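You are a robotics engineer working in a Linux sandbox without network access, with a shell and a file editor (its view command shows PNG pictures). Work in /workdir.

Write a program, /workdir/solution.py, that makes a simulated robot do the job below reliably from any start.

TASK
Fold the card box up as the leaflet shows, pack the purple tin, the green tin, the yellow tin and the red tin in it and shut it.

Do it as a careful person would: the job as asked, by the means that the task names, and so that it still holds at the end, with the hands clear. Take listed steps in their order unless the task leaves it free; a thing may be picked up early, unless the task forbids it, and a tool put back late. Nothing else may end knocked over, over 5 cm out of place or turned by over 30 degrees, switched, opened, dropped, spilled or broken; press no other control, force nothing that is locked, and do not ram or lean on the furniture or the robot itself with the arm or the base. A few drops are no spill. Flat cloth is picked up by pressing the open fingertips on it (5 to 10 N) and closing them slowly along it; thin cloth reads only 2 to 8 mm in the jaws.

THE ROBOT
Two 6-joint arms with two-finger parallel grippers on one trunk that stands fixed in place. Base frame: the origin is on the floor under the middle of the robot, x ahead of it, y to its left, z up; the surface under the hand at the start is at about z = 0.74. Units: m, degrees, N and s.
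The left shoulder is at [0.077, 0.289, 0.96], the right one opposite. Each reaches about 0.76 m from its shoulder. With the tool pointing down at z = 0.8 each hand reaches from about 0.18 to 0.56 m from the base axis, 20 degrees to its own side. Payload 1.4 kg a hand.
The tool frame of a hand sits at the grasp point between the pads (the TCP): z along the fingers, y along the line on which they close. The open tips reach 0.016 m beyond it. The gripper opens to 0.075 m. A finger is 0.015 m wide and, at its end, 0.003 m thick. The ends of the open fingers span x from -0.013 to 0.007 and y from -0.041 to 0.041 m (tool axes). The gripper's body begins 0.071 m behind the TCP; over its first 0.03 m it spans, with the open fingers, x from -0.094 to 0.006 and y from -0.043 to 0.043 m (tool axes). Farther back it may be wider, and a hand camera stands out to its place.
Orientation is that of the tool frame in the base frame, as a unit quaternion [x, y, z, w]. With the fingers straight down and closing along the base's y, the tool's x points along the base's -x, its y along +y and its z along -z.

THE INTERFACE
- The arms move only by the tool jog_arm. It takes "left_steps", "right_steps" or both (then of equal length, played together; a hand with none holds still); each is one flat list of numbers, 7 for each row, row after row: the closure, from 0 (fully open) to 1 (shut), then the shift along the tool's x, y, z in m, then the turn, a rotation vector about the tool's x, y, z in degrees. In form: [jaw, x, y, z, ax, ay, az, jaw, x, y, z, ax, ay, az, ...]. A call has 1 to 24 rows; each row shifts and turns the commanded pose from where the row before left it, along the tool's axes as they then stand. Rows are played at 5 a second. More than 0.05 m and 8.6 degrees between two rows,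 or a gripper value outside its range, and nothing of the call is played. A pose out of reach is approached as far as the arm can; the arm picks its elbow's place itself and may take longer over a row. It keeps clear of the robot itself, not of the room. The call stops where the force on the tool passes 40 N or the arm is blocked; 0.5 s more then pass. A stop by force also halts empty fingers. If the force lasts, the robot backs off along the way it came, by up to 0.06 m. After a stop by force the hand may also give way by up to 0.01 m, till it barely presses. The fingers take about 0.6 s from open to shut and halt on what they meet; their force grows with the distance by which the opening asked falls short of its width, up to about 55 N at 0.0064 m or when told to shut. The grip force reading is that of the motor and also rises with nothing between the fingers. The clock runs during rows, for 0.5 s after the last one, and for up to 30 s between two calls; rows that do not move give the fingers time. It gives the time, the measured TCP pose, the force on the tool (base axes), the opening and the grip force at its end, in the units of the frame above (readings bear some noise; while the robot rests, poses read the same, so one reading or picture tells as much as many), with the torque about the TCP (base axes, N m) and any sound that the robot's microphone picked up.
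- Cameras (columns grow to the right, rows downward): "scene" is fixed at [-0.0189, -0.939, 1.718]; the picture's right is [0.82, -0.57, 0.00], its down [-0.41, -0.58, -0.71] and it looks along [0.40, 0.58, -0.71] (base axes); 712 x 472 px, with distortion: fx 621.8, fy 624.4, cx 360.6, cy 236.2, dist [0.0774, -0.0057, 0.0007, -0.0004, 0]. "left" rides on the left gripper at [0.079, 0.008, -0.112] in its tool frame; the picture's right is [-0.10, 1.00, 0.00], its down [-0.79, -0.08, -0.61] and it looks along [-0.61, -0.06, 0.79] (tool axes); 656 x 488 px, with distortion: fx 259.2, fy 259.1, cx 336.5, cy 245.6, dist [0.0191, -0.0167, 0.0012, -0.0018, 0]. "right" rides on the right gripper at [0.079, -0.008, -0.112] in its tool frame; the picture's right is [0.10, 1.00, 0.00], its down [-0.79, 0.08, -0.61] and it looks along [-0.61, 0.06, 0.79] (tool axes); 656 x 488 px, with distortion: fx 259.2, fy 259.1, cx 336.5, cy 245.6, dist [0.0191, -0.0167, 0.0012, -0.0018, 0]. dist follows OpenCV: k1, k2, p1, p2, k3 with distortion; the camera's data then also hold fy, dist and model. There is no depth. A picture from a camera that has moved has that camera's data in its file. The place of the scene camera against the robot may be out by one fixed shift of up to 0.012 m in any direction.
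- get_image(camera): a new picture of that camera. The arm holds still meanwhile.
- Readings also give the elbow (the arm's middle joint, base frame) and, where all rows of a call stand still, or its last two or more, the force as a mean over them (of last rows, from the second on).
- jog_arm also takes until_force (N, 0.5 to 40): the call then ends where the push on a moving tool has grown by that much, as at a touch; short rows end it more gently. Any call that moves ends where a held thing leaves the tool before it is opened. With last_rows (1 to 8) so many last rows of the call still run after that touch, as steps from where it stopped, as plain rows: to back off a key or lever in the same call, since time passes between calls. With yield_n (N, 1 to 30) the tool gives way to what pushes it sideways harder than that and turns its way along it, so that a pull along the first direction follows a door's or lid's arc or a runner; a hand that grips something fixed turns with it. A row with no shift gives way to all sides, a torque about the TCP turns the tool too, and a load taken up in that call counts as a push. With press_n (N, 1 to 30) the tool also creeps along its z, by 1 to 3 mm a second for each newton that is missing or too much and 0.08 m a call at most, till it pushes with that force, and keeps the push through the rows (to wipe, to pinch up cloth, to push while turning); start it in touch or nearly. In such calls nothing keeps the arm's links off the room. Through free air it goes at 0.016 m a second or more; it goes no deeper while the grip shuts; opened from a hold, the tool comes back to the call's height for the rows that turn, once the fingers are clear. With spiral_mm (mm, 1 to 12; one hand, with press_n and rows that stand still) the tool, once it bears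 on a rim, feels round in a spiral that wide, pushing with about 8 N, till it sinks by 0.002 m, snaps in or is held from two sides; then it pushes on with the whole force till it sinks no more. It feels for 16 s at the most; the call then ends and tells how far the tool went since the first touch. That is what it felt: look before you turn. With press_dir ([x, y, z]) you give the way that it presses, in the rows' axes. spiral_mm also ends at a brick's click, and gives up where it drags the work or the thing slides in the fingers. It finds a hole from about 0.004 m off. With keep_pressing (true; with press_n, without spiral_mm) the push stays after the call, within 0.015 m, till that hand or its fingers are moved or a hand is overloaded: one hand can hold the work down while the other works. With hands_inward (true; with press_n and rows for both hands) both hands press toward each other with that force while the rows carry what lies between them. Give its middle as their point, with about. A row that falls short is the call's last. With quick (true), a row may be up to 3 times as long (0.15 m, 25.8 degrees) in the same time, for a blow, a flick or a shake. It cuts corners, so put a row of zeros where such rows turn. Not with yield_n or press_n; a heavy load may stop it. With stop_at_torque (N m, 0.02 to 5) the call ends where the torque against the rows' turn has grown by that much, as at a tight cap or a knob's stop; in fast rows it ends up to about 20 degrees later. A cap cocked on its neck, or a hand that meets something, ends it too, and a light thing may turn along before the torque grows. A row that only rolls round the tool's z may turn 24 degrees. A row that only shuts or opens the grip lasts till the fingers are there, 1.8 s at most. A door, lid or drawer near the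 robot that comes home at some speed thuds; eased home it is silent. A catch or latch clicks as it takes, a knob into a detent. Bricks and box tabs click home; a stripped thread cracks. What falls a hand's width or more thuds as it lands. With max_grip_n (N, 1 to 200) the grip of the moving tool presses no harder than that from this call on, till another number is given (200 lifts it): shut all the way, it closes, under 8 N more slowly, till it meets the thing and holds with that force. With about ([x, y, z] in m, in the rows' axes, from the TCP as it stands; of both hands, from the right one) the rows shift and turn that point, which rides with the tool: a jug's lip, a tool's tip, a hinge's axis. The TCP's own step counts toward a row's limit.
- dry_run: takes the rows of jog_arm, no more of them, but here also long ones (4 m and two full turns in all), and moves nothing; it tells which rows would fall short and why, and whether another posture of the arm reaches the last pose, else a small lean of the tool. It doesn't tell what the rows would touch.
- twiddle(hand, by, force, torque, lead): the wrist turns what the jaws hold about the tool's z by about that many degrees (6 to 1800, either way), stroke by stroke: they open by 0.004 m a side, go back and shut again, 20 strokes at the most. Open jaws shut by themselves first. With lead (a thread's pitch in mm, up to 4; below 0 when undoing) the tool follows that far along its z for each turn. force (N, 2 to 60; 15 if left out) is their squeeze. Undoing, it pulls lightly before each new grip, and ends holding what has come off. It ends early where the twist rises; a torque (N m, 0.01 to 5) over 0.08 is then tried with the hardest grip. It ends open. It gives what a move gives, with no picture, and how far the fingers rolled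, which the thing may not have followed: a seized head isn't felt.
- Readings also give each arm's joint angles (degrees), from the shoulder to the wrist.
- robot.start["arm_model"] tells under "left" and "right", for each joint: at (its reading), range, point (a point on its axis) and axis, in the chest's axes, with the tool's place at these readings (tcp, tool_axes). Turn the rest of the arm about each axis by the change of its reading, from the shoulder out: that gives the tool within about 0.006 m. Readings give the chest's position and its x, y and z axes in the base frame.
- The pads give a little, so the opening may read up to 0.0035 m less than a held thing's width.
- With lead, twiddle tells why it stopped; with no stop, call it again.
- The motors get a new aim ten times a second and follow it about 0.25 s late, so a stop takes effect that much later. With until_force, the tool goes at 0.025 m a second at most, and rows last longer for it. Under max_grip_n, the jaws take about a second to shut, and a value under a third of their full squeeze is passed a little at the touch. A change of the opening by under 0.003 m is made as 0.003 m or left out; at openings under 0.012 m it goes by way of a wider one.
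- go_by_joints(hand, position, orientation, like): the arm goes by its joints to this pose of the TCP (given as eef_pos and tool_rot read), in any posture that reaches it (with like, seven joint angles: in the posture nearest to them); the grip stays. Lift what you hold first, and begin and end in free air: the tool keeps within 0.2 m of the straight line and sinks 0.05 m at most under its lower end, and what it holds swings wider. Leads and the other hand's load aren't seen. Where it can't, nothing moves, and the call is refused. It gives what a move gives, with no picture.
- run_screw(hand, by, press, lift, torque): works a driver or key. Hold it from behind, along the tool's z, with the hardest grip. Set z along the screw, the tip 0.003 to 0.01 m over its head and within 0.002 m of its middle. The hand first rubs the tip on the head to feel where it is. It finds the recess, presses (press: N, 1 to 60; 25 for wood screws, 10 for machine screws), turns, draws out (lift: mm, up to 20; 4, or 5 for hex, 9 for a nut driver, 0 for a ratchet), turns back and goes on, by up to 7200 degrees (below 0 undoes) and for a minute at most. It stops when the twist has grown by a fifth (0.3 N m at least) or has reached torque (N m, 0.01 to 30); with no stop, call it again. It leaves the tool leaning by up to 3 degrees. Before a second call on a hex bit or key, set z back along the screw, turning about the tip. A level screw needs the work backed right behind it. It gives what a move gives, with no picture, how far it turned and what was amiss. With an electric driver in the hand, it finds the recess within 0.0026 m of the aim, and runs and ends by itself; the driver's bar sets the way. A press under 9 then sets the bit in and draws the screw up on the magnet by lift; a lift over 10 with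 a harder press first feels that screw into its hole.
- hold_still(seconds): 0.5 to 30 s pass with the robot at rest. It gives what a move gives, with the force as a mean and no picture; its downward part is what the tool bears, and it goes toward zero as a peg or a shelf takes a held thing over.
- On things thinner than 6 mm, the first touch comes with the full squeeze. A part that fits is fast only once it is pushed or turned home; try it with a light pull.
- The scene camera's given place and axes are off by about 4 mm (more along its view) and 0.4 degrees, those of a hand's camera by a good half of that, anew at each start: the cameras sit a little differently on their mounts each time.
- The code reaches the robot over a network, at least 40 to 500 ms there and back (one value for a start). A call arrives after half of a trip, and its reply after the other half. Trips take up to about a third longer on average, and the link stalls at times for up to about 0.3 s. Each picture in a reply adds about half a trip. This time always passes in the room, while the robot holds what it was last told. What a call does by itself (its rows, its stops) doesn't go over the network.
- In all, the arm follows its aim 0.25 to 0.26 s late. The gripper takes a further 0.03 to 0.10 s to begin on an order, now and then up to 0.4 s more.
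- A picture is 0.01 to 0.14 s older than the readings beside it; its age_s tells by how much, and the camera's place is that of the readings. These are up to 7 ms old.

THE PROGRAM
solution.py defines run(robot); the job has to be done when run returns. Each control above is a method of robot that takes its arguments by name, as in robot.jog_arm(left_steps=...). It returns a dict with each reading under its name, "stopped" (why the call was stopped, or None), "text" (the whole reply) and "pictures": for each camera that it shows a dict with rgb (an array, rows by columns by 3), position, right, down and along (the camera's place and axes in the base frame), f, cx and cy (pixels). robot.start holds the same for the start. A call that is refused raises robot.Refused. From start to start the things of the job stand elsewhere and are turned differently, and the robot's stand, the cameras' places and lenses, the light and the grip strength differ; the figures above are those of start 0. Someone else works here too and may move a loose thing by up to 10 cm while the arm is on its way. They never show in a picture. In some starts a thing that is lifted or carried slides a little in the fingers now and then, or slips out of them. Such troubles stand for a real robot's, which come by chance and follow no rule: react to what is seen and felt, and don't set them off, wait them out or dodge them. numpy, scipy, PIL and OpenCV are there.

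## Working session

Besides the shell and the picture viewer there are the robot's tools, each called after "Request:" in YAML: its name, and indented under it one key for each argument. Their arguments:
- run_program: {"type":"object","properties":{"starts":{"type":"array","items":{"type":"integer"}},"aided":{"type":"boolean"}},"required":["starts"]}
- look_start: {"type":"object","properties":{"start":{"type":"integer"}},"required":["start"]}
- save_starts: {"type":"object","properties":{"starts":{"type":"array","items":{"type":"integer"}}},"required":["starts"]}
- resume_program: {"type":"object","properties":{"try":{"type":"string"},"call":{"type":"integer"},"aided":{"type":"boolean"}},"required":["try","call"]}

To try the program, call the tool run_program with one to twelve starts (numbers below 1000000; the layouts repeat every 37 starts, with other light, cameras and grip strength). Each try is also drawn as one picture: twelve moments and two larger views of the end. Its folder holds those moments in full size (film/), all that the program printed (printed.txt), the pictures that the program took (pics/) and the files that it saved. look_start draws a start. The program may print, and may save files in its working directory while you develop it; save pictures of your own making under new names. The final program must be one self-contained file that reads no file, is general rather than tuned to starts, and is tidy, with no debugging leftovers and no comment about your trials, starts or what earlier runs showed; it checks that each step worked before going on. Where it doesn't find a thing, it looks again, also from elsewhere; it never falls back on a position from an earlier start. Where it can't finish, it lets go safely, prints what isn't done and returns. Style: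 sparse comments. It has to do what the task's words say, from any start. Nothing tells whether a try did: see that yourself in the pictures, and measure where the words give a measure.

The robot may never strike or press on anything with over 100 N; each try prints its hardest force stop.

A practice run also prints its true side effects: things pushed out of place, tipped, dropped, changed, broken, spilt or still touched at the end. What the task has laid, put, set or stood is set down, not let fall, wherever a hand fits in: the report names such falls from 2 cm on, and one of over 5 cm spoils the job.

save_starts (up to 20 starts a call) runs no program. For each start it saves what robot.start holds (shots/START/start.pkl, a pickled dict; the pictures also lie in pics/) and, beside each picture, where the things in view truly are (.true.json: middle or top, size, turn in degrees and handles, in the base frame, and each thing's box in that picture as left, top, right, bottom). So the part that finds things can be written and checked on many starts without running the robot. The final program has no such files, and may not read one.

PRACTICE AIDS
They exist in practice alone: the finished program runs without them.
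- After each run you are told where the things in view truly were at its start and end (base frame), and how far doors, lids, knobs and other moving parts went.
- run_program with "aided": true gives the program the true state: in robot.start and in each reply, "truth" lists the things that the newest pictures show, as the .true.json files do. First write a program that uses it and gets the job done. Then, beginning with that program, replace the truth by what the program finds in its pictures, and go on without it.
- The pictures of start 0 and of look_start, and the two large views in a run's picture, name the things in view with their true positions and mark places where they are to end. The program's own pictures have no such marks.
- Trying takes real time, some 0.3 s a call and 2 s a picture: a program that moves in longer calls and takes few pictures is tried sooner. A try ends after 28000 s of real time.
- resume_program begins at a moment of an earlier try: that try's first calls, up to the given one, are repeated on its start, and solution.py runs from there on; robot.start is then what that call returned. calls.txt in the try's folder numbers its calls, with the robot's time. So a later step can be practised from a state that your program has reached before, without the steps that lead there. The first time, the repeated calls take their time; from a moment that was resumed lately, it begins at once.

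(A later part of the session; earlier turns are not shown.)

```bash
cd /workdir; cat tmp/p1.txt | tail -30; ps aux | grep -E "python" | head; wc -l src/*.py
```

```text
12 244 -102  -8 lf233 481s | ->350,-56,-10 NS:0.2c10.3 ->320,-20,-5 TH! [no room for both hands to press the tabs home] TH! [no room for both hands to press the tabs home] TH! [no room for both hands to press the tabs home] ->350,-44,-10 TH! [no room for both hands to press the tabs home] ->350,-32,-10 TH! [no room for both hands to press the tabs home] FAILED fold the front wall
agent     4945  0.0  0.0   4320  2656 ?        S    08:01   0:00 grep -E python
   210 src/a_kin.py
    98 src/b_box.py
   260 src/c_see.py
   338 src/d_rig.py
   266 src/e_eyes.py
   533 src/f_acts.py
   216 src/g_job.py
   126 src/x_dev.py
    16 src/y_run.py
  2063 total
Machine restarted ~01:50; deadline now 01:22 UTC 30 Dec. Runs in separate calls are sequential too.
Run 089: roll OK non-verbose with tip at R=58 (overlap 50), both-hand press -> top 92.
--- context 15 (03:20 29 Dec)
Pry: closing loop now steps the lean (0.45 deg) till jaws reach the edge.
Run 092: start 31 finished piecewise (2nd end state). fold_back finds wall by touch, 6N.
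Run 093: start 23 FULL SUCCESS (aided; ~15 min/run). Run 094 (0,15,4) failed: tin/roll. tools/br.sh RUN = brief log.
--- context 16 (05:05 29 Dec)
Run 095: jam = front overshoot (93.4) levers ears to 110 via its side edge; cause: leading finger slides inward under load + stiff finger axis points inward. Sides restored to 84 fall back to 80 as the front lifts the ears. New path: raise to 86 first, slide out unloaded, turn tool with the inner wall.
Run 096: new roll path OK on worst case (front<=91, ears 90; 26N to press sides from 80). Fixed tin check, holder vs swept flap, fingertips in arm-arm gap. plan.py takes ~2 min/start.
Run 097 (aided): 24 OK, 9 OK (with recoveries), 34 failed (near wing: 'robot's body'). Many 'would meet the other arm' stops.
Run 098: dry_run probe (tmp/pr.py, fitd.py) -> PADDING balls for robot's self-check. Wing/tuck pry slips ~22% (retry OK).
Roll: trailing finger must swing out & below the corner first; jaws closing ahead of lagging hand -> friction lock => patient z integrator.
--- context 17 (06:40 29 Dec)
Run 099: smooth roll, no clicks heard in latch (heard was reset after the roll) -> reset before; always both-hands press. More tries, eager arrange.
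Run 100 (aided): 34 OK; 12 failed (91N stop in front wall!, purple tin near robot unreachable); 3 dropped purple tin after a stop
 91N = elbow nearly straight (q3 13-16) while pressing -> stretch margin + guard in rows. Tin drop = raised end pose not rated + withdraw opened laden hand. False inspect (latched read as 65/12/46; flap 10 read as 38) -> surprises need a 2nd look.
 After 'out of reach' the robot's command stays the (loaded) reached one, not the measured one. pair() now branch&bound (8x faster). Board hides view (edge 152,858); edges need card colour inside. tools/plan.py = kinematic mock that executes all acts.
```

```bash
cd /workdir; cat src/a_kin.py src/b_box.py
```

```text
"""Folds the card box, packs the four tins and shuts the lid. Lengths are in mm, angles in degrees."""
import re
from collections import namedtuple
from contextlib import suppress
from functools import cached_property, partial

import cv2
import numpy as np
from scipy.optimize import least_squares
from scipy.sparse.csgraph import dijkstra
from scipy.spatial.distance import cdist
from scipy.spatial.transform import Rotation

HANDS = ('left', 'right')
OTHER = {'left': 'right', 'right': 'left'}
SIDE = {'left': 1, 'right': -1}
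TABLE = 740.0


class Trouble(Exception):
    pass


class Unreachable(Trouble):
    pass


# Poses are 4 x 4 matrices; most of these functions also take stacks of them.

def sin(a):
    return np.sin(np.radians(a))


def cos(a):
    return np.cos(np.radians(a))


def atan(y, x):
    return np.degrees(np.arctan2(y, x))


def shift(x=0.0, y=0.0, z=0.0):
    p = np.stack(np.broadcast_arrays(x, y, z), -1)
    T = np.tile(np.eye(4), p.shape[:-1] + (1, 1))
    T[..., :3, 3] = p
    return T


def turn(i, j, angle):
    T = np.tile(np.eye(4), np.shape(angle) + (1, 1))
    T[..., i, i] = T[..., j, j] = cos(angle)
    T[..., j, i], T[..., i, j] = sin(angle), -sin(angle)
    return T


def rx(angle):
    return turn(1, 2, angle)


def ry(angle):
    return turn(2, 0, angle)


def rz(angle):
    return turn(0, 1, angle)


inv, norm = np.linalg.inv, np.linalg.norm


def frame(R, p):
    T = shift(*p)
    T[:3, :3] = R
    return T


def twist(v):
    return frame(Rotation.from_rotvec(v[3:], degrees=True).as_matrix(), v[:3])


def untwist(T):
    return np.r_[T[:3, 3], Rotation.from_matrix(T[:3, :3]).as_rotvec(degrees=True)]


def apply(T, points):
    points = np.asarray(points, float)
    out = np.atleast_2d(points) @ np.swapaxes(T[..., :3, :3], -1, -2) + T[..., None, :3, 3]
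    return out[..., 0, :] if points.ndim == 1 else out


def flatten(T):
    return shift(T[0, 3], T[1, 3], TABLE) @ rz(yaw_of(T))


def grid(*axes):
    """All combinations of the values, one column for each axis."""
    return [a.reshape(-1, 1) for a in np.meshgrid(*axes, indexing='ij')]


def along(T, *vector):
    return (T[..., :3, :3] @ np.stack(np.broadcast_arrays(*vector), -1)[..., None].astype(float))[..., 0]


def placed(R, point):
    """Poses turned as R that have this point of the tool at R's origin."""
    return R @ shift(*np.moveaxis(-np.asarray(point, float), -1, 0))


def yaw_of(T):
    return atan(T[..., 1, 0], T[..., 0, 0])


DOWN = ry(180)


def ori(roll=0, tilt=0, toward=0):
    """Fingers down, rolled about the vertical, then the tips leaned by tilt toward a heading."""
    return rz(toward) @ ry(-tilt) @ rz(roll - toward) @ DOWN


# The arms. Joint angles are in the right arm's sense for both.

UPPER, FORE, FORE_BEND, WRIST = 264.0, np.hypot(245, 60), atan(60, 245), 74.0
TOOL = ry(90) @ shift(43.9, 0, 166.3)
# A nearly straight elbow would turn small torques into large forces.
LOWEST = np.array([-147, -87, FORE_BEND + 18, -87, -87, -117])
HIGHEST = np.array([147, 117, 174, 87, 87, 117])
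STIFFNESS = np.array([5760.0, 6110, 4890, 244, 244, 192])
STICTION = np.array([0.08, 0.2, 0.1, 0.4, 0.42, 0.5])
FLEX = np.array([0.25, 0.38, 0.38, 0.18, 0.18, 0.05])
GAPE = 75.0
TIP = np.array([0, 0, 16.0])


def shoulder(hand):
    return shift(60, 300 * SIDE[hand], 960)


def chain(hand, q):
    """The frame of each joint, and the tool's."""
    q = np.moveaxis(q, -1, 0)
    frames = [shoulder(hand) @ rz(q[0])]
    for link in (shift(20) @ ry(q[1]), shift(z=UPPER) @ ry(q[2]), shift(-60, 0, 245) @ ry(q[3] - 90),
                 shift(WRIST) @ rz(-q[4]), rx(q[5]), TOOL):
        frames.append(frames[-1] @ link)
    return frames


def fk(hand, q):
    return chain(hand, q)[-1]


def ik(hand, T):
    """Joint angles for a tool pose, and how far the wrist is within full stretch."""
    hub = inv(shoulder(hand)) @ T @ inv(TOOL)
    x, y, z = np.moveaxis(hub[..., :3, 3], -1, 0)
    yaw = atan(y, x)
    M = rz(-yaw) @ hub
    pitch = (atan(-M[..., 2, 0], M[..., 0, 0]) + 90) % 360 - 90
    swing = -np.degrees(np.arcsin(np.clip(M[..., 1, 0], -1, 1)))
    M = rz(swing) @ ry(-pitch) @ M
    r, z = np.hypot(x, y) - 20 - WRIST * cos(pitch), z + WRIST * sin(pitch)
    bend = np.degrees(np.arccos(np.clip((r * r + z * z - UPPER ** 2 - FORE ** 2) / (2 * UPPER * FORE), -1, 1)))
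    lift, elbow = atan(r, z) - atan(FORE * sin(bend), UPPER + FORE * cos(bend)), bend + FORE_BEND
    q = np.stack([yaw, lift, elbow, pitch + 90 - lift - elbow, swing, atan(M[..., 2, 1], M[..., 1, 1])], -1)
    return q, UPPER + FORE - np.hypot(r, z)


def compliance(hand, q, point):
    """How far each joint yields for each newton along x, y and z at a point of the tool."""
    frames = chain(hand, q)
    place = (frames[-1] @ shift(*np.moveaxis(point, -1, 0)))[..., :3, 3]
    levers = [sign * np.cross(F[..., :3, axis], place - F[..., :3, 3])
              for F, axis, sign in zip(frames, (2, 1, 1, 1, 2, 0), (1, 1, 1, 1, -1, 1))]
    return np.stack(levers, -2) / STIFFNESS[:, None]


def tool_pose(reply, hand):
    return frame(Rotation.from_quat(reply[hand + '_tool_rot']).as_matrix(), np.multiply(reply[hand + '_eef_pos'], 1000))


def camera_pose(picture):
    u, _, v = np.linalg.svd(np.array([picture['right'], picture['down'], picture['along']], float).T)
    return frame(u @ v, np.multiply(picture['position'], 1000))


# A hand as balls: x, y, z, radius, and with which finger (-1, 0, 1) the ball moves.
FINGER = [(14, 1.8, (5, -1, -6)), (8, 2.5, (4.5, -4, -12)), (0, 3.2, (4, -7, -18)), (-9, 4.5, (2.5, -12, -26)),
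          (-20, 6, (1, -12, -24, -36)), (-33, 8.5, (-1.5, -18, -34, -50)), (-52, 12, (-5, -28, -51, -74))]
BALLS = np.array([(x, s * r, z, r, s) for z, r, xs in FINGER for x in xs for s in (-1, 1)]
                 + [(x, y, -72 if y else -85, 14, 0) for x in (-7, -44, -81) for y in (-30, 0, 30)]
                 + [(-44, 0, z, 31, 0) for z in (-105, -135, -166)] + [(79, 0, -125, 22, 0), (35, 0, -115, 18, 0)])
# The robot's own check for collisions takes the gripper, the wrist and the elbow to be larger than they are: link, x, y, z, radius.
PADDING = [(6, x, y, -67, 10) for x in (-5, -85) for y in (-52, 52)] + [(3, 80, 0, 72, 33), (3, 0, 0, 0, 53), (2, -50, 0, 15, 70)]
RADII = np.r_[BALLS[:, 3], [42] * 3, [40] * 7, [ball[4] for ball in PADDING]]
REAL = np.arange(len(RADII)) < len(RADII) - len(PADDING)
FROM_TIP = np.r_[norm(BALLS[:, [0, 2]] - TIP[[0, 2]], axis=1), [200] * 10, [90] * 4, [200] * 3]
BULKY = (RADII > 8) | np.r_[np.isin(BALLS[:, 0], (-4, -24)), [False] * 17]
ON_FINGER = np.r_[BALLS[:, 4] != 0, [False] * 17]


def balls(hand, q, width):
    frames = chain(hand, q)
    tool = frames[-1]
    spread = (np.asarray(width)[..., None] / 2 * BALLS[:, 4])[..., None] * tool[..., None, :3, 1]
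    wrist = apply(frames[3], [(WRIST, 0, 50), (35, 0, 50), (0, 0, 0)])
    fore = apply(frames[2], [(-60, 0, z) for z in (200, 150, 100, 50)] + [(0, 0, 0)])
    upper = apply(frames[1], [(0, 0, 200), (0, 0, 130)])
    padding = [apply(frames[link], [centre]) for link, *centre, _ in PADDING]
    return np.concatenate([apply(tool, BALLS[:, :3]) + spread, wrist, fore, upper, *padding], -2)


# The blank lying flat: origin under the middle of the base, y toward the front wall, card from z = 0 to 3.

Panel = namedtuple('Panel', 'parent hinge heading outline')
CARD, WALL, TIN_RADIUS, TIN_HEIGHT, LEAFLET_LEAN = 3.0, 86.5, 27.5, 20.0, 19.0


def mirrored(half):
    return half + [(-x, y) for x, y in reversed(half)]


def blank():
    panels = {
        'base': Panel(None, (0, 0), 0, mirrored([(86.5, -86.5), (86.5, 86.5)])),
        'front': Panel('base', (0, 86.5), 90, mirrored([(88, 86.5), (88, 137.5)])),
        'top': Panel('front', (0, 137.5), 90, mirrored([(83, 137.5), (83, 144.4)])),
        'inner': Panel('top', (0, 144.4), 90, mirrored([(82, 144.4), (80.5, 194.5)])),
        'back': Panel('base', (0, -86.5), -90, mirrored([(88, -137.7), (88, -86.5)])),
        'lid': Panel('back', (0, -137.7), -90, mirrored([(81.7, -301), (81.7, -137.7)])),
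        'tuck': Panel('lid', (0, -301), -90, mirrored([(65, -344.5), (76, -301)]))}
    ear = [(89.5, 83.2), (135.7, 83.2), (135.7, 124), (125.5, 143.4), (89.5, 143.4)]
    wing = [(81.7, -294.5), (124.3, -279.5), (124.3, -191), (120, -183), (113, -170), (104, -159), (93, -149), (81.7, -144)]
    for s, end in ((-1, 'near '), (1, 'far ')):
        heading = 90 - 90 * s
        for name, parent, hinge, out, outline in (
                ('side', 'base', (86.5, 0), heading, [(86.5, -83.5), (137.7, -83.5), (137.7, 83.5), (86.5, 83.5)]),
                ('front ear', end + 'side', (112.6, 83.2), 90, ear),
                ('back ear', end + 'side', (112.6, -83.2), -90, [(x, -y) for x, y in reversed(ear)]),
                ('wing', 'lid', (81.7, -235), heading, wing)):
            panels[end + name] = Panel(parent, (s * hinge[0], hinge[1]), out, [(s * x, y) for x, y in outline[::s]])
    return panels


PANELS = blank()
CREASES = {name: shift(*p.hinge, CARD / 2) @ rz(p.heading) for name, p in PANELS.items()}
LENGTHS = {name: apply(inv(CREASES[name]), np.c_[p.outline, np.zeros(len(p.outline))])[:, 0].max() for name, p in PANELS.items()}
Solid = namedtuple('Solid', 'pose half rounding')


def family(*names):
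    """These panels and all that hang on them."""
    children = [name for name, panel in PANELS.items() if panel.parent in names]
    return names + (family(*children) if children else ())


class Box:
    def __init__(self, pose, angles=None):
        self.pose = pose
        self.angles = {name: 0.0 for name in PANELS} | (angles or {})

    def but(self, angles):
        return Box(self.pose, self.angles | angles)

    def pick(self, index):
        """Of angles that differ between ways and along them, the indexed part."""
        return Box(self.pose, {name: np.atleast_2d(a)[index if len(np.atleast_2d(a)) > 1 else (slice(None),) + index[1:]] if np.ndim(a) else a
                               for name, a in self.angles.items()})

    def panel(self, name):
        """Takes a panel's points from the flat blank to where they are now."""
        if name is None:
            return self.pose
        return self.crease(name) @ ry(-np.asarray(self.angles[name])) @ inv(CREASES[name])

    def crease(self, name):
        """On the crease: x outward in the plane of the panel it hangs on, z to the side that it folds to."""
        return self.panel(PANELS[name].parent) @ CREASES[name]

    def solids(self):
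        out = {}
        for name, panel in PANELS.items():
            low, high = np.min(panel.outline, 0), np.max(panel.outline, 0)
            out[name] = Solid(self.panel(name) @ shift(*(low + high) / 2, CARD / 2), np.r_[high - low, CARD] / 2, 0)
        return out


def distance(solid, points):
    d = np.abs(apply(inv(solid.pose), points)) - solid.half
    across = np.hypot(np.maximum(d[..., 0], 0), np.maximum(d[..., 1], 0)) - solid.rounding
    return np.hypot(np.maximum(across, 0), np.maximum(d[..., 2], 0)) + np.minimum(np.maximum(across, d[..., 2]), 0)


def tin_solid(place):
    return Solid(shift(*place[:2], place[2] + TIN_HEIGHT / 2), np.array([0, 0, TIN_HEIGHT / 2]), TIN_RADIUS)


def leaflet_solid(foot):
    return Solid(foot @ ry(LEAFLET_LEAN) @ shift(40, 0, 140), np.array([40, 230, 141]), 0)


def wall_solid(y):
    """Keeps the arm from what stands beyond the table's right end."""
    return Solid(shift(370, y - 200, 1000), np.array([600, 200, 500]), 0)


BOARD, BOARD_EDGE = Solid(shift(0, 0, 858), np.array([165, 480, 40]), 0), (156, 860)
FIXTURES = {'table': Solid(shift(400, 0, TABLE - 100), np.array([2000, 2000, 100]), 0), 'board': BOARD._replace(half=BOARD.half - [20, 0, 0])}
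```

```bash
cd /workdir; cat src/d_rig.py
```

```text
# Spread of what is calibrated: joint offsets, the camera's mount, the arm's foot.
CAL_SPREAD = np.r_[[3.5] * 6, [1.5] * 3, [0.23] * 3, [4] * 3, [0.57] * 3]
Step = namedtuple('Step', 'pose width force point', defaults=(None, np.zeros(3), TIP))


class Arm:
    """One arm's readings, and the model that turns them into true poses."""

    def __init__(self, hand, reply):
        self.hand, self.cal = hand, np.zeros(18)
        self.sag, self.way = np.zeros(6), np.zeros(6)
        self.read(reply)
        self.resync()
        self.step, self.gape, self.astray = Step(self.command), GAPE, False
        self.lens = reply['pictures'][hand]
        self.mount = inv(self.command) @ camera_pose(self.lens)

    def read(self, reply):
        self.q = ik(self.hand, tool_pose(reply, self.hand))[0]
        self.force = -np.array(reply.get(self.hand + '_mean force', reply[self.hand + '_wrist_force']))
        self.width, self.posture = reply[self.hand + '_grip_width'] * 1000, reply[self.hand + '_joint angles']
        self.squeeze = reply[self.hand + '_gripper_force']  #d

    def resync(self):
        self.command, self.aim = fk(self.hand, self.q), self.q - self.sag

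    def foot(self, cal):
        return shoulder(self.hand) @ twist(cal[12:]) @ inv(shoulder(self.hand))

    def true(self, q, cal=None):
        cal = self.cal if cal is None else cal
        return self.foot(cal) @ fk(self.hand, q + cal[:6])

    def camera(self, q, cal=None):
        cal = self.cal if cal is None else cal
        return self.true(q, cal) @ self.mount @ twist(cal[6:12])

    def solve(self, T):
        q, slack = ik(self.hand, inv(self.foot(self.cal)) @ T)
        return q - self.cal[:6], slack

    def balls(self, q, width):
        return apply(self.foot(self.cal), balls(self.hand, q + self.cal[:6], width))

    @property
    def strain(self):
        return ik(self.hand, self.command)[0] - self.sag - self.q

    @property
    def links(self):
        """Joint angles with the flex that lies beyond the encoders."""
        return self.q - FLEX * (self.strain - np.clip(self.strain, -STICTION, STICTION))

    @property
    def pose(self):
        return self.true(self.links)

    @property
    def goal(self):
        return self.true(self.aim)

    def loaded(self, q, force, point):
        """The joint command under which the arm stands at q and exerts the force."""
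        return q + self.sag + (1 + FLEX) * (compliance(self.hand, q, point) @ np.asarray(force, float)[..., None])[..., 0]

    def rows(self, step):
        q = self.solve(step.pose)[0]
        q = np.clip(q + max(LOWEST[2] - q[2], 0) * np.array([0, -0.5, 1, -0.5, 0, 0]), LOWEST, HIGHEST)
        self.way = np.clip(self.way + (q - self.aim) / (0.5 * STICTION), -1, 1)
        self.step, self.aim, self.gape = step, q, self.gape if step.width is None else float(np.clip(step.width, 0, GAPE))
        target = fk(self.hand, np.clip(self.loaded(q, step.force, step.point) + 0.7 * self.way * STICTION, LOWEST, HIGHEST))
        change = untwist(inv(self.command) @ target)
        for left in range(1 + int(max(norm(change[:3]) / 45, norm(change[3:]) / 8.4)), 0, -1):
            change = untwist(inv(self.command) @ target) / left
            self.command = self.command @ twist(change)
            yield [1 - self.gape / GAPE, *change[:3] / 1000, *change[3:]]


def between(A, B, pace=25.0, point=TIP):
    """Poses that take a point of the tool along a straight line from A to B."""
    change = untwist(inv(A @ shift(*point)) @ B @ shift(*point))
    count = 1 + int(max(norm(change[:3]) / pace, norm(change[3:]) / 7))
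    return [A @ shift(*point) @ twist(change * (i + 1) / count) @ shift(*-point) for i in range(count)]


def reach(q):
    return np.minimum(q - LOWEST, HIGHEST - q).min(-1) / 7


def off_trunk(hand, q, width):
    centres, foot = balls(hand, q, width), Solid(shoulder(hand) @ shift(10, 0, -10), np.array([0, 0, 55]), 55)
    return (np.minimum(distance(BOARD, centres), np.where(FROM_TIP < 200, distance(foot, centres), np.inf)) - RADII - 7).min(-1) / 12


def apart(ours, theirs):
    """The room between each of our ways and each of theirs."""
    radii, gaps = RADII[BULKY], []
    for way in ours:
        squares = [cdist(way[k], theirs[:, k].reshape(-1, 3), 'sqeuclidean').reshape(-1, len(radii), len(theirs), theirs.shape[2]).min(0) for k in (0, 1)]
        squares = np.minimum(*squares).reshape(len(radii), len(theirs), -1, len(radii)).min(2)
        gaps.append((np.sqrt(squares) - radii[:, None, None] - radii).min((0, 2)))
    return (np.array(gaps) - 3) / 20


def rows_of(conditions, rows, count):
    return {key: value[rows] if np.ndim(value) > 1 and len(value) == count else value for key, value in conditions.items()}


def merit(score, cost):
    return np.minimum(score, 1) + 0.2 * score - cost - 10 * (score < 0.1)


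def shortlist(score, cost, count):
    order = np.argsort(-merit(score, np.ravel(cost)))
    return order[score[order] > 0.05][:count]


class Rig:
    """Both arms, what stands around them, and moves that keep clear of it."""

    def __init__(self, robot):
        self.robot = robot
        self.arms = {hand: Arm(hand, robot.start) for hand in HANDS}
        self.box, self.tins, self.fixtures = None, {}, dict(FIXTURES)
        self.heard, self.busy, self.laden, self.merits, self.setbacks = '', {}, set(), [], 0

    def call(self, name, **args):
        reply = getattr(self.robot, name)(**args)
        if 'left_eef_pos' in reply:
            for arm in self.arms.values():
                arm.read(reply)
        self.heard += ''.join(line for line in reply.get('text', '').splitlines() if line.startswith('heard'))
        return reply

    def play(self, hand, steps, **options):
        """Card that slides out of the jaws stops a call, too, but does no harm."""
        arm, other = self.arms[hand], self.arms[OTHER[hand]]
        rows = [(i, row, arm.command) for i, step in enumerate(steps) for row in arm.rows(step)]
        for first in range(0, len(rows), 24):
            part = rows[first:first + 24]
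            reply = self.call('jog_arm', **{hand + '_steps': [x for _, row, _ in part for x in row]}, **options)
            reason = reply['stopped'] or ''.join(line for line in reply['text'].splitlines() if 'out of reach' in line)
            if not reason:
                continue
            print(' slid' if 'left the tool' in reason else 'STOP', hand, reason[:20 if 'left the tool' in reason else 200])  #d
            if 'left the tool' not in reason: self.stopped(hand, steps, rows, first, reply)  #d
            i, _, command = part[:int((re.findall(r'row (\d+)', reason) + [24])[0])][-1]
            arm.resync()
            arm.astray = other.astray = True
            if not reply['stopped'] and norm(steps[i].force) > 3:
                arm.command = command
            slack = other.step.force[2] < -8 < other.force[2]
            if slack:
                print('  slack', other.force.round())  #d
                other.resync()
            if 'left the tool' not in reason or hand in self.laden:
                raise Trouble(f'the {hand} arm was stopped')
            self.play(other.hand, [other.step] * 3 * int(slack))
            return self.play(hand, steps[i:], **options)

    def move(self, hand, pose, width=None, force=np.zeros(3), point=TIP, pace=25.0, rest=1, **options):
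        poses = between(self.arms[hand].goal, pose, pace, point)
        self.play(hand, [Step(T, width, force, point) for T in poses + [pose] * rest], **options)

    def rate(self, hand, poses, width, force=None, point=TIP, box=None, touch=(), rise=28):
        """For each row of poses, which is entered from above: 1 or more if all are in easy reach and well clear, below 0 if not possible."""
        arm = self.arms[hand]
        q, slack = arm.solve(poses)
        pushed, above = q if force is None else arm.loaded(q, force, point), arm.solve(shift(z=rise) @ poses[:, 0])[0]
        slack = slack - (0 if force is None else 0.35 * norm(force, axis=-1))
        score = np.minimum(np.min([reach(q), reach(pushed), np.minimum(slack / 12, 1.5)], (0, 2)), 0.1 + reach(above))
        live = score > 0
        if live.any():
            width = np.broadcast_to(width, slack.shape)[live]
            clear = self.clearance(arm.balls(q[live], width), (box or self.box).pick((live,)), touch)
            trunk = np.minimum(off_trunk(hand, pushed[live], width).min(-1), 0.1 + off_trunk(hand, above[live], width[:, 0]))
            score[live] = np.min([score[live], clear.min(-1), trunk], 0)
        return score

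    def clearance(self, centres, box, touch):
        need = np.minimum(0.2 * FROM_TIP, 20)
        solids = self.fixtures | {name: tin_solid(place) for name, place in self.tins.items()} | box.solids()
        score = np.full(centres.shape[:-2], 1.5)
        for name, solid in solids.items():
            gap = np.where(REAL, distance(solid, centres) - RADII, np.inf)
            if name in touch:
                gap = np.where(ON_FINGER, np.inf, gap / need)
            elif name == 'table':
                gap = np.where(FROM_TIP > 15, gap / need, np.inf)
            else:
                gap = gap / (need + 4)
            score = np.minimum(score, gap.min(-1))
        return score

    def bulk(self, hand, poses, width, force=None, point=TIP, **_):
        """For each row of poses, the arm's larger balls where they truly are and where the robot is told to put them."""
        arm = self.arms[hand]
        q = arm.solve(poses)[0]
        told = balls(hand, q if force is None else arm.loaded(q, force, point), width)
        return np.stack([arm.balls(q, width), told], 1)[..., BULKY, :].reshape(len(poses), 2, -1, 3)

    def room(self, hand, bulk):
        other = self.arms[OTHER[hand]]
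        told = balls(other.hand, ik(other.hand, other.command)[0], other.width)
        return apart(bulk, np.array([[other.balls(other.links, other.width), told]])[..., BULKY, :])[:, 0]

    def shaken(self, cost):
        """After a setback, another of the good ways gets its turn."""
        return cost + 0.5 * bool(self.setbacks) * np.random.default_rng(self.setbacks).random(np.shape(cost))

    def choose(self, hands, poses, width, cost, what, **conditions):
        """The best of these hands and its best row of poses."""
        scores = np.array([self.rate(hand, poses, width, **conditions) for hand in hands])
        merits = merit(scores, np.ravel(self.shaken(cost)))
        best = np.unravel_index(np.argmax(merits), merits.shape)
        self.planned(what, scores[best], np.ravel(cost)[best[1]], hands[best[0]])  #d
        if scores[best] < 0.05:
            raise Unreachable('found no way to ' + what)
        self.merits.append(merits[best])
        return hands[best[0]], best[1]

    def go(self, hand, pose, width=None):
        """Goes through free air; the other hand makes way if it has to."""
        other, way = OTHER[hand], self.route(hand, pose, width)
        if other not in self.busy and (way is None or self.room(hand, self.bulk(hand, np.array([way]), GAPE))[0] < 2):
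            self.park(other)
            way = self.route(hand, pose, width)
        self.travel(hand, way, width)

    def park(self, hand):
        pose = shift(280, 330 * SIDE[hand], 960) @ DOWN
        if abs(untwist(inv(pose) @ self.arms[hand].goal)).max() > 15:
            self.travel(hand, self.route(hand, pose))

    def travel(self, hand, way, width=None):
        arm = self.arms[hand]
        if way is None:
            raise Trouble(f'found no way for the {hand} hand to move')
        self.play(hand, [Step(T, width) for T in way + way[-1:] * 2])
        if arm.astray or abs(arm.aim - arm.q).max() > 2:
            print('  astray', hand, arm.astray, (arm.aim - arm.q).round(1))  #d
            # Rows are relative, so after a stop the commanded pose is set anew.
            with suppress(self.robot.Refused):
                quaternion = Rotation.from_matrix(arm.command[:3, :3]).as_quat()
                self.call('go_by_joints', hand=hand, position=list(arm.command[:3, 3] / 1000), orientation=list(quaternion), like=list(arm.posture))
                self.play(hand, [Step(way[-1])] * 2)
                arm.astray = False
            print('  astray', hand, arm.astray, (arm.aim - arm.q).round(1))  #d
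        arm.sag = np.clip(arm.sag + 0.5 * (arm.aim - arm.q), -0.8, 0.8)

    def route(self, hand, pose, width=None):
        """The shortest clear way through raised, withdrawn and random poses, or None."""
        arm = self.arms[hand]
        width = max(arm.gape if width is None else width, arm.width)
        ends = np.array([arm.goal, pose])
        q = arm.solve(ends)[0]
        along_way, turned, x, y, z = np.random.default_rng(0).random((5, 70, 1))
        spots = arm.true(q[0] + (q[1] - q[0]) * np.clip(2 * turned[:, 0, None] - 0.5, 0, 1))
        spots[:, :3, 3] = ends[0, :3, 3] + (ends[1] - ends[0])[:3, 3] * along_way + np.c_[200 * x - 110, (260 * y - 40) * SIDE[hand], 170 * z]
        near = [shift(z=d) @ ends for d in (30, 70, 130)] + [ends @ shift(z=-d) for d in (30, 70)]
        nodes = np.vstack([q, arm.solve(np.concatenate(near + [spots]))[0]])

        def margins(q):
            true = arm.balls(q, width)
            room = self.room(hand, np.stack([true, balls(hand, q, width)], 1)[..., BULKY, :])
            return np.min([reach(q), self.clearance(true, self.box, ()), off_trunk(hand, q, width), room - 0.2], 0)

        def span(a, b):
            return norm((a - b) * [7, 7, 6, 3, 3, 2], axis=-1)

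        scores = margins(nodes)
        wanted = np.minimum(scores[:2], 0.8) - 0.1
        nodes = nodes[(scores > 0.5) | (np.arange(len(nodes)) < 2) | ((np.arange(len(nodes)) < 12) & (scores > wanted.min()))]
        cost, worst = span(nodes[:, None], nodes) + 40, {}
        for _ in range(80):
            before = dijkstra(cost, indices=1, return_predecessors=True)[1]
            path = [0]
            while path[-1] != 1:
                path.append(before[path[-1]])
            legs = [tuple(sorted(leg)) for leg in zip(path, path[1:])]
            if all(leg in worst for leg in legs):
                break
            for a, b in set(legs) - set(worst):
                q = np.linspace(nodes[a], nodes[b], 3 + int(span(nodes[a], nodes[b]) / 18))
                need = np.minimum(0.8, (wanted + span(q[:, None], nodes[:2]) / 150).min(1))
                lack = np.maximum(need - margins(q), 0)
                worst[a, b] = lack.max()
                cost[a, b] = cost[b, a] = cost[a, b] + 3000 * lack.max() ** 2 + 100 * lack.sum()
        lack = max(worst.get(leg, 9) for leg in legs)
        if lack > 0.2: print('  route', hand, 'lack %.2f' % lack, wanted.round(2))  #d
        if lack > 0.6:
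            return None
        way = []
        for a, b in zip(nodes[path], nodes[path[1:]]):
            way += list(arm.true(np.linspace(a, b, 1 + len(between(arm.true(a), arm.true(b), 35)))[1:]))
        return way

    def land(self, hand, pose, point=TIP):
        """Lowers the hand till it touches; tells how much higher than in the pose that was."""
        arm = self.arms[hand]
        self.move(hand, shift(z=7) @ pose, pace=7, rest=2)
        free, sag = arm.force[2], apply(arm.pose, point)[2] - apply(pose, point)[2] - 7
        for height in (3.5, 1.5, -0.5, -2.5, -5, -8, -12, -16):
            self.move(hand, shift(z=height) @ pose, rest=2)
            found = apply(arm.pose, point)[2] - apply(pose, point)[2]
            # A leaning tool gives way before much force shows.
            if arm.force[2] < free - 3.5 or found - height > max(sag, 0) + 4.5:
                print('  land', hand, height, 'F %.1f -> %.1f' % (free, arm.force[2]), (apply(arm.pose, point) - apply(pose, point)).round(1), 'sag %.1f' % sag)  #d
                return found
        raise Trouble(f'the {hand} hand felt nothing under it')

    def follow(self, hand, steps, bias=np.zeros(3), gain=0.15, most=5):
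        """Plays the steps two at a time, pushing harder or less as the soft wrist lags or leads."""
        arm = self.arms[hand]
        for k in range(0, len(steps), 2):
            part = [step._replace(force=step.force + bias) for step in steps[k:k + 2]]
            self.play(hand, part + part[-1:])
            lag = apply(part[-1].pose, part[-1].point) - apply(arm.pose, part[-1].point)
            bias = np.clip(bias + gain * lag, -most, most)
            self.trace(hand, k, part[-1], lag)  #d
            if norm(lag) > 20:
                raise Trouble(f'the {hand} hand is held up')
        return bias

    def withdraw(self):
        """Takes both hands off whatever they touch."""
        for hand in sorted(HANDS, key=lambda hand: self.busy.get(hand) == 'holds'):
            arm = self.arms[hand]
            self.busy.pop(hand, None)
            with suppress(Trouble):
                self.play(hand, [Step(arm.pose, arm.width + 12)] * 3, max_grip_n=200)
            aside, up, back = np.array([(0, 40, 20), (0, 40, 0), (0, 20, 30), (0, 0, 45), (15, 25, 0), (40, 20, 0)]).T
            ways = shift(0, aside * SIDE[hand], up) @ arm.pose @ shift(z=-back)
            score = np.minimum(self.rate(hand, ways[:, None], arm.gape, rise=0), self.room(hand, self.bulk(hand, ways[:, None], arm.gape)))
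            with suppress(Trouble):
                self.move(hand, ways[np.argmax(np.minimum(score, 0.5) - aside / 100)], pace=12)
```

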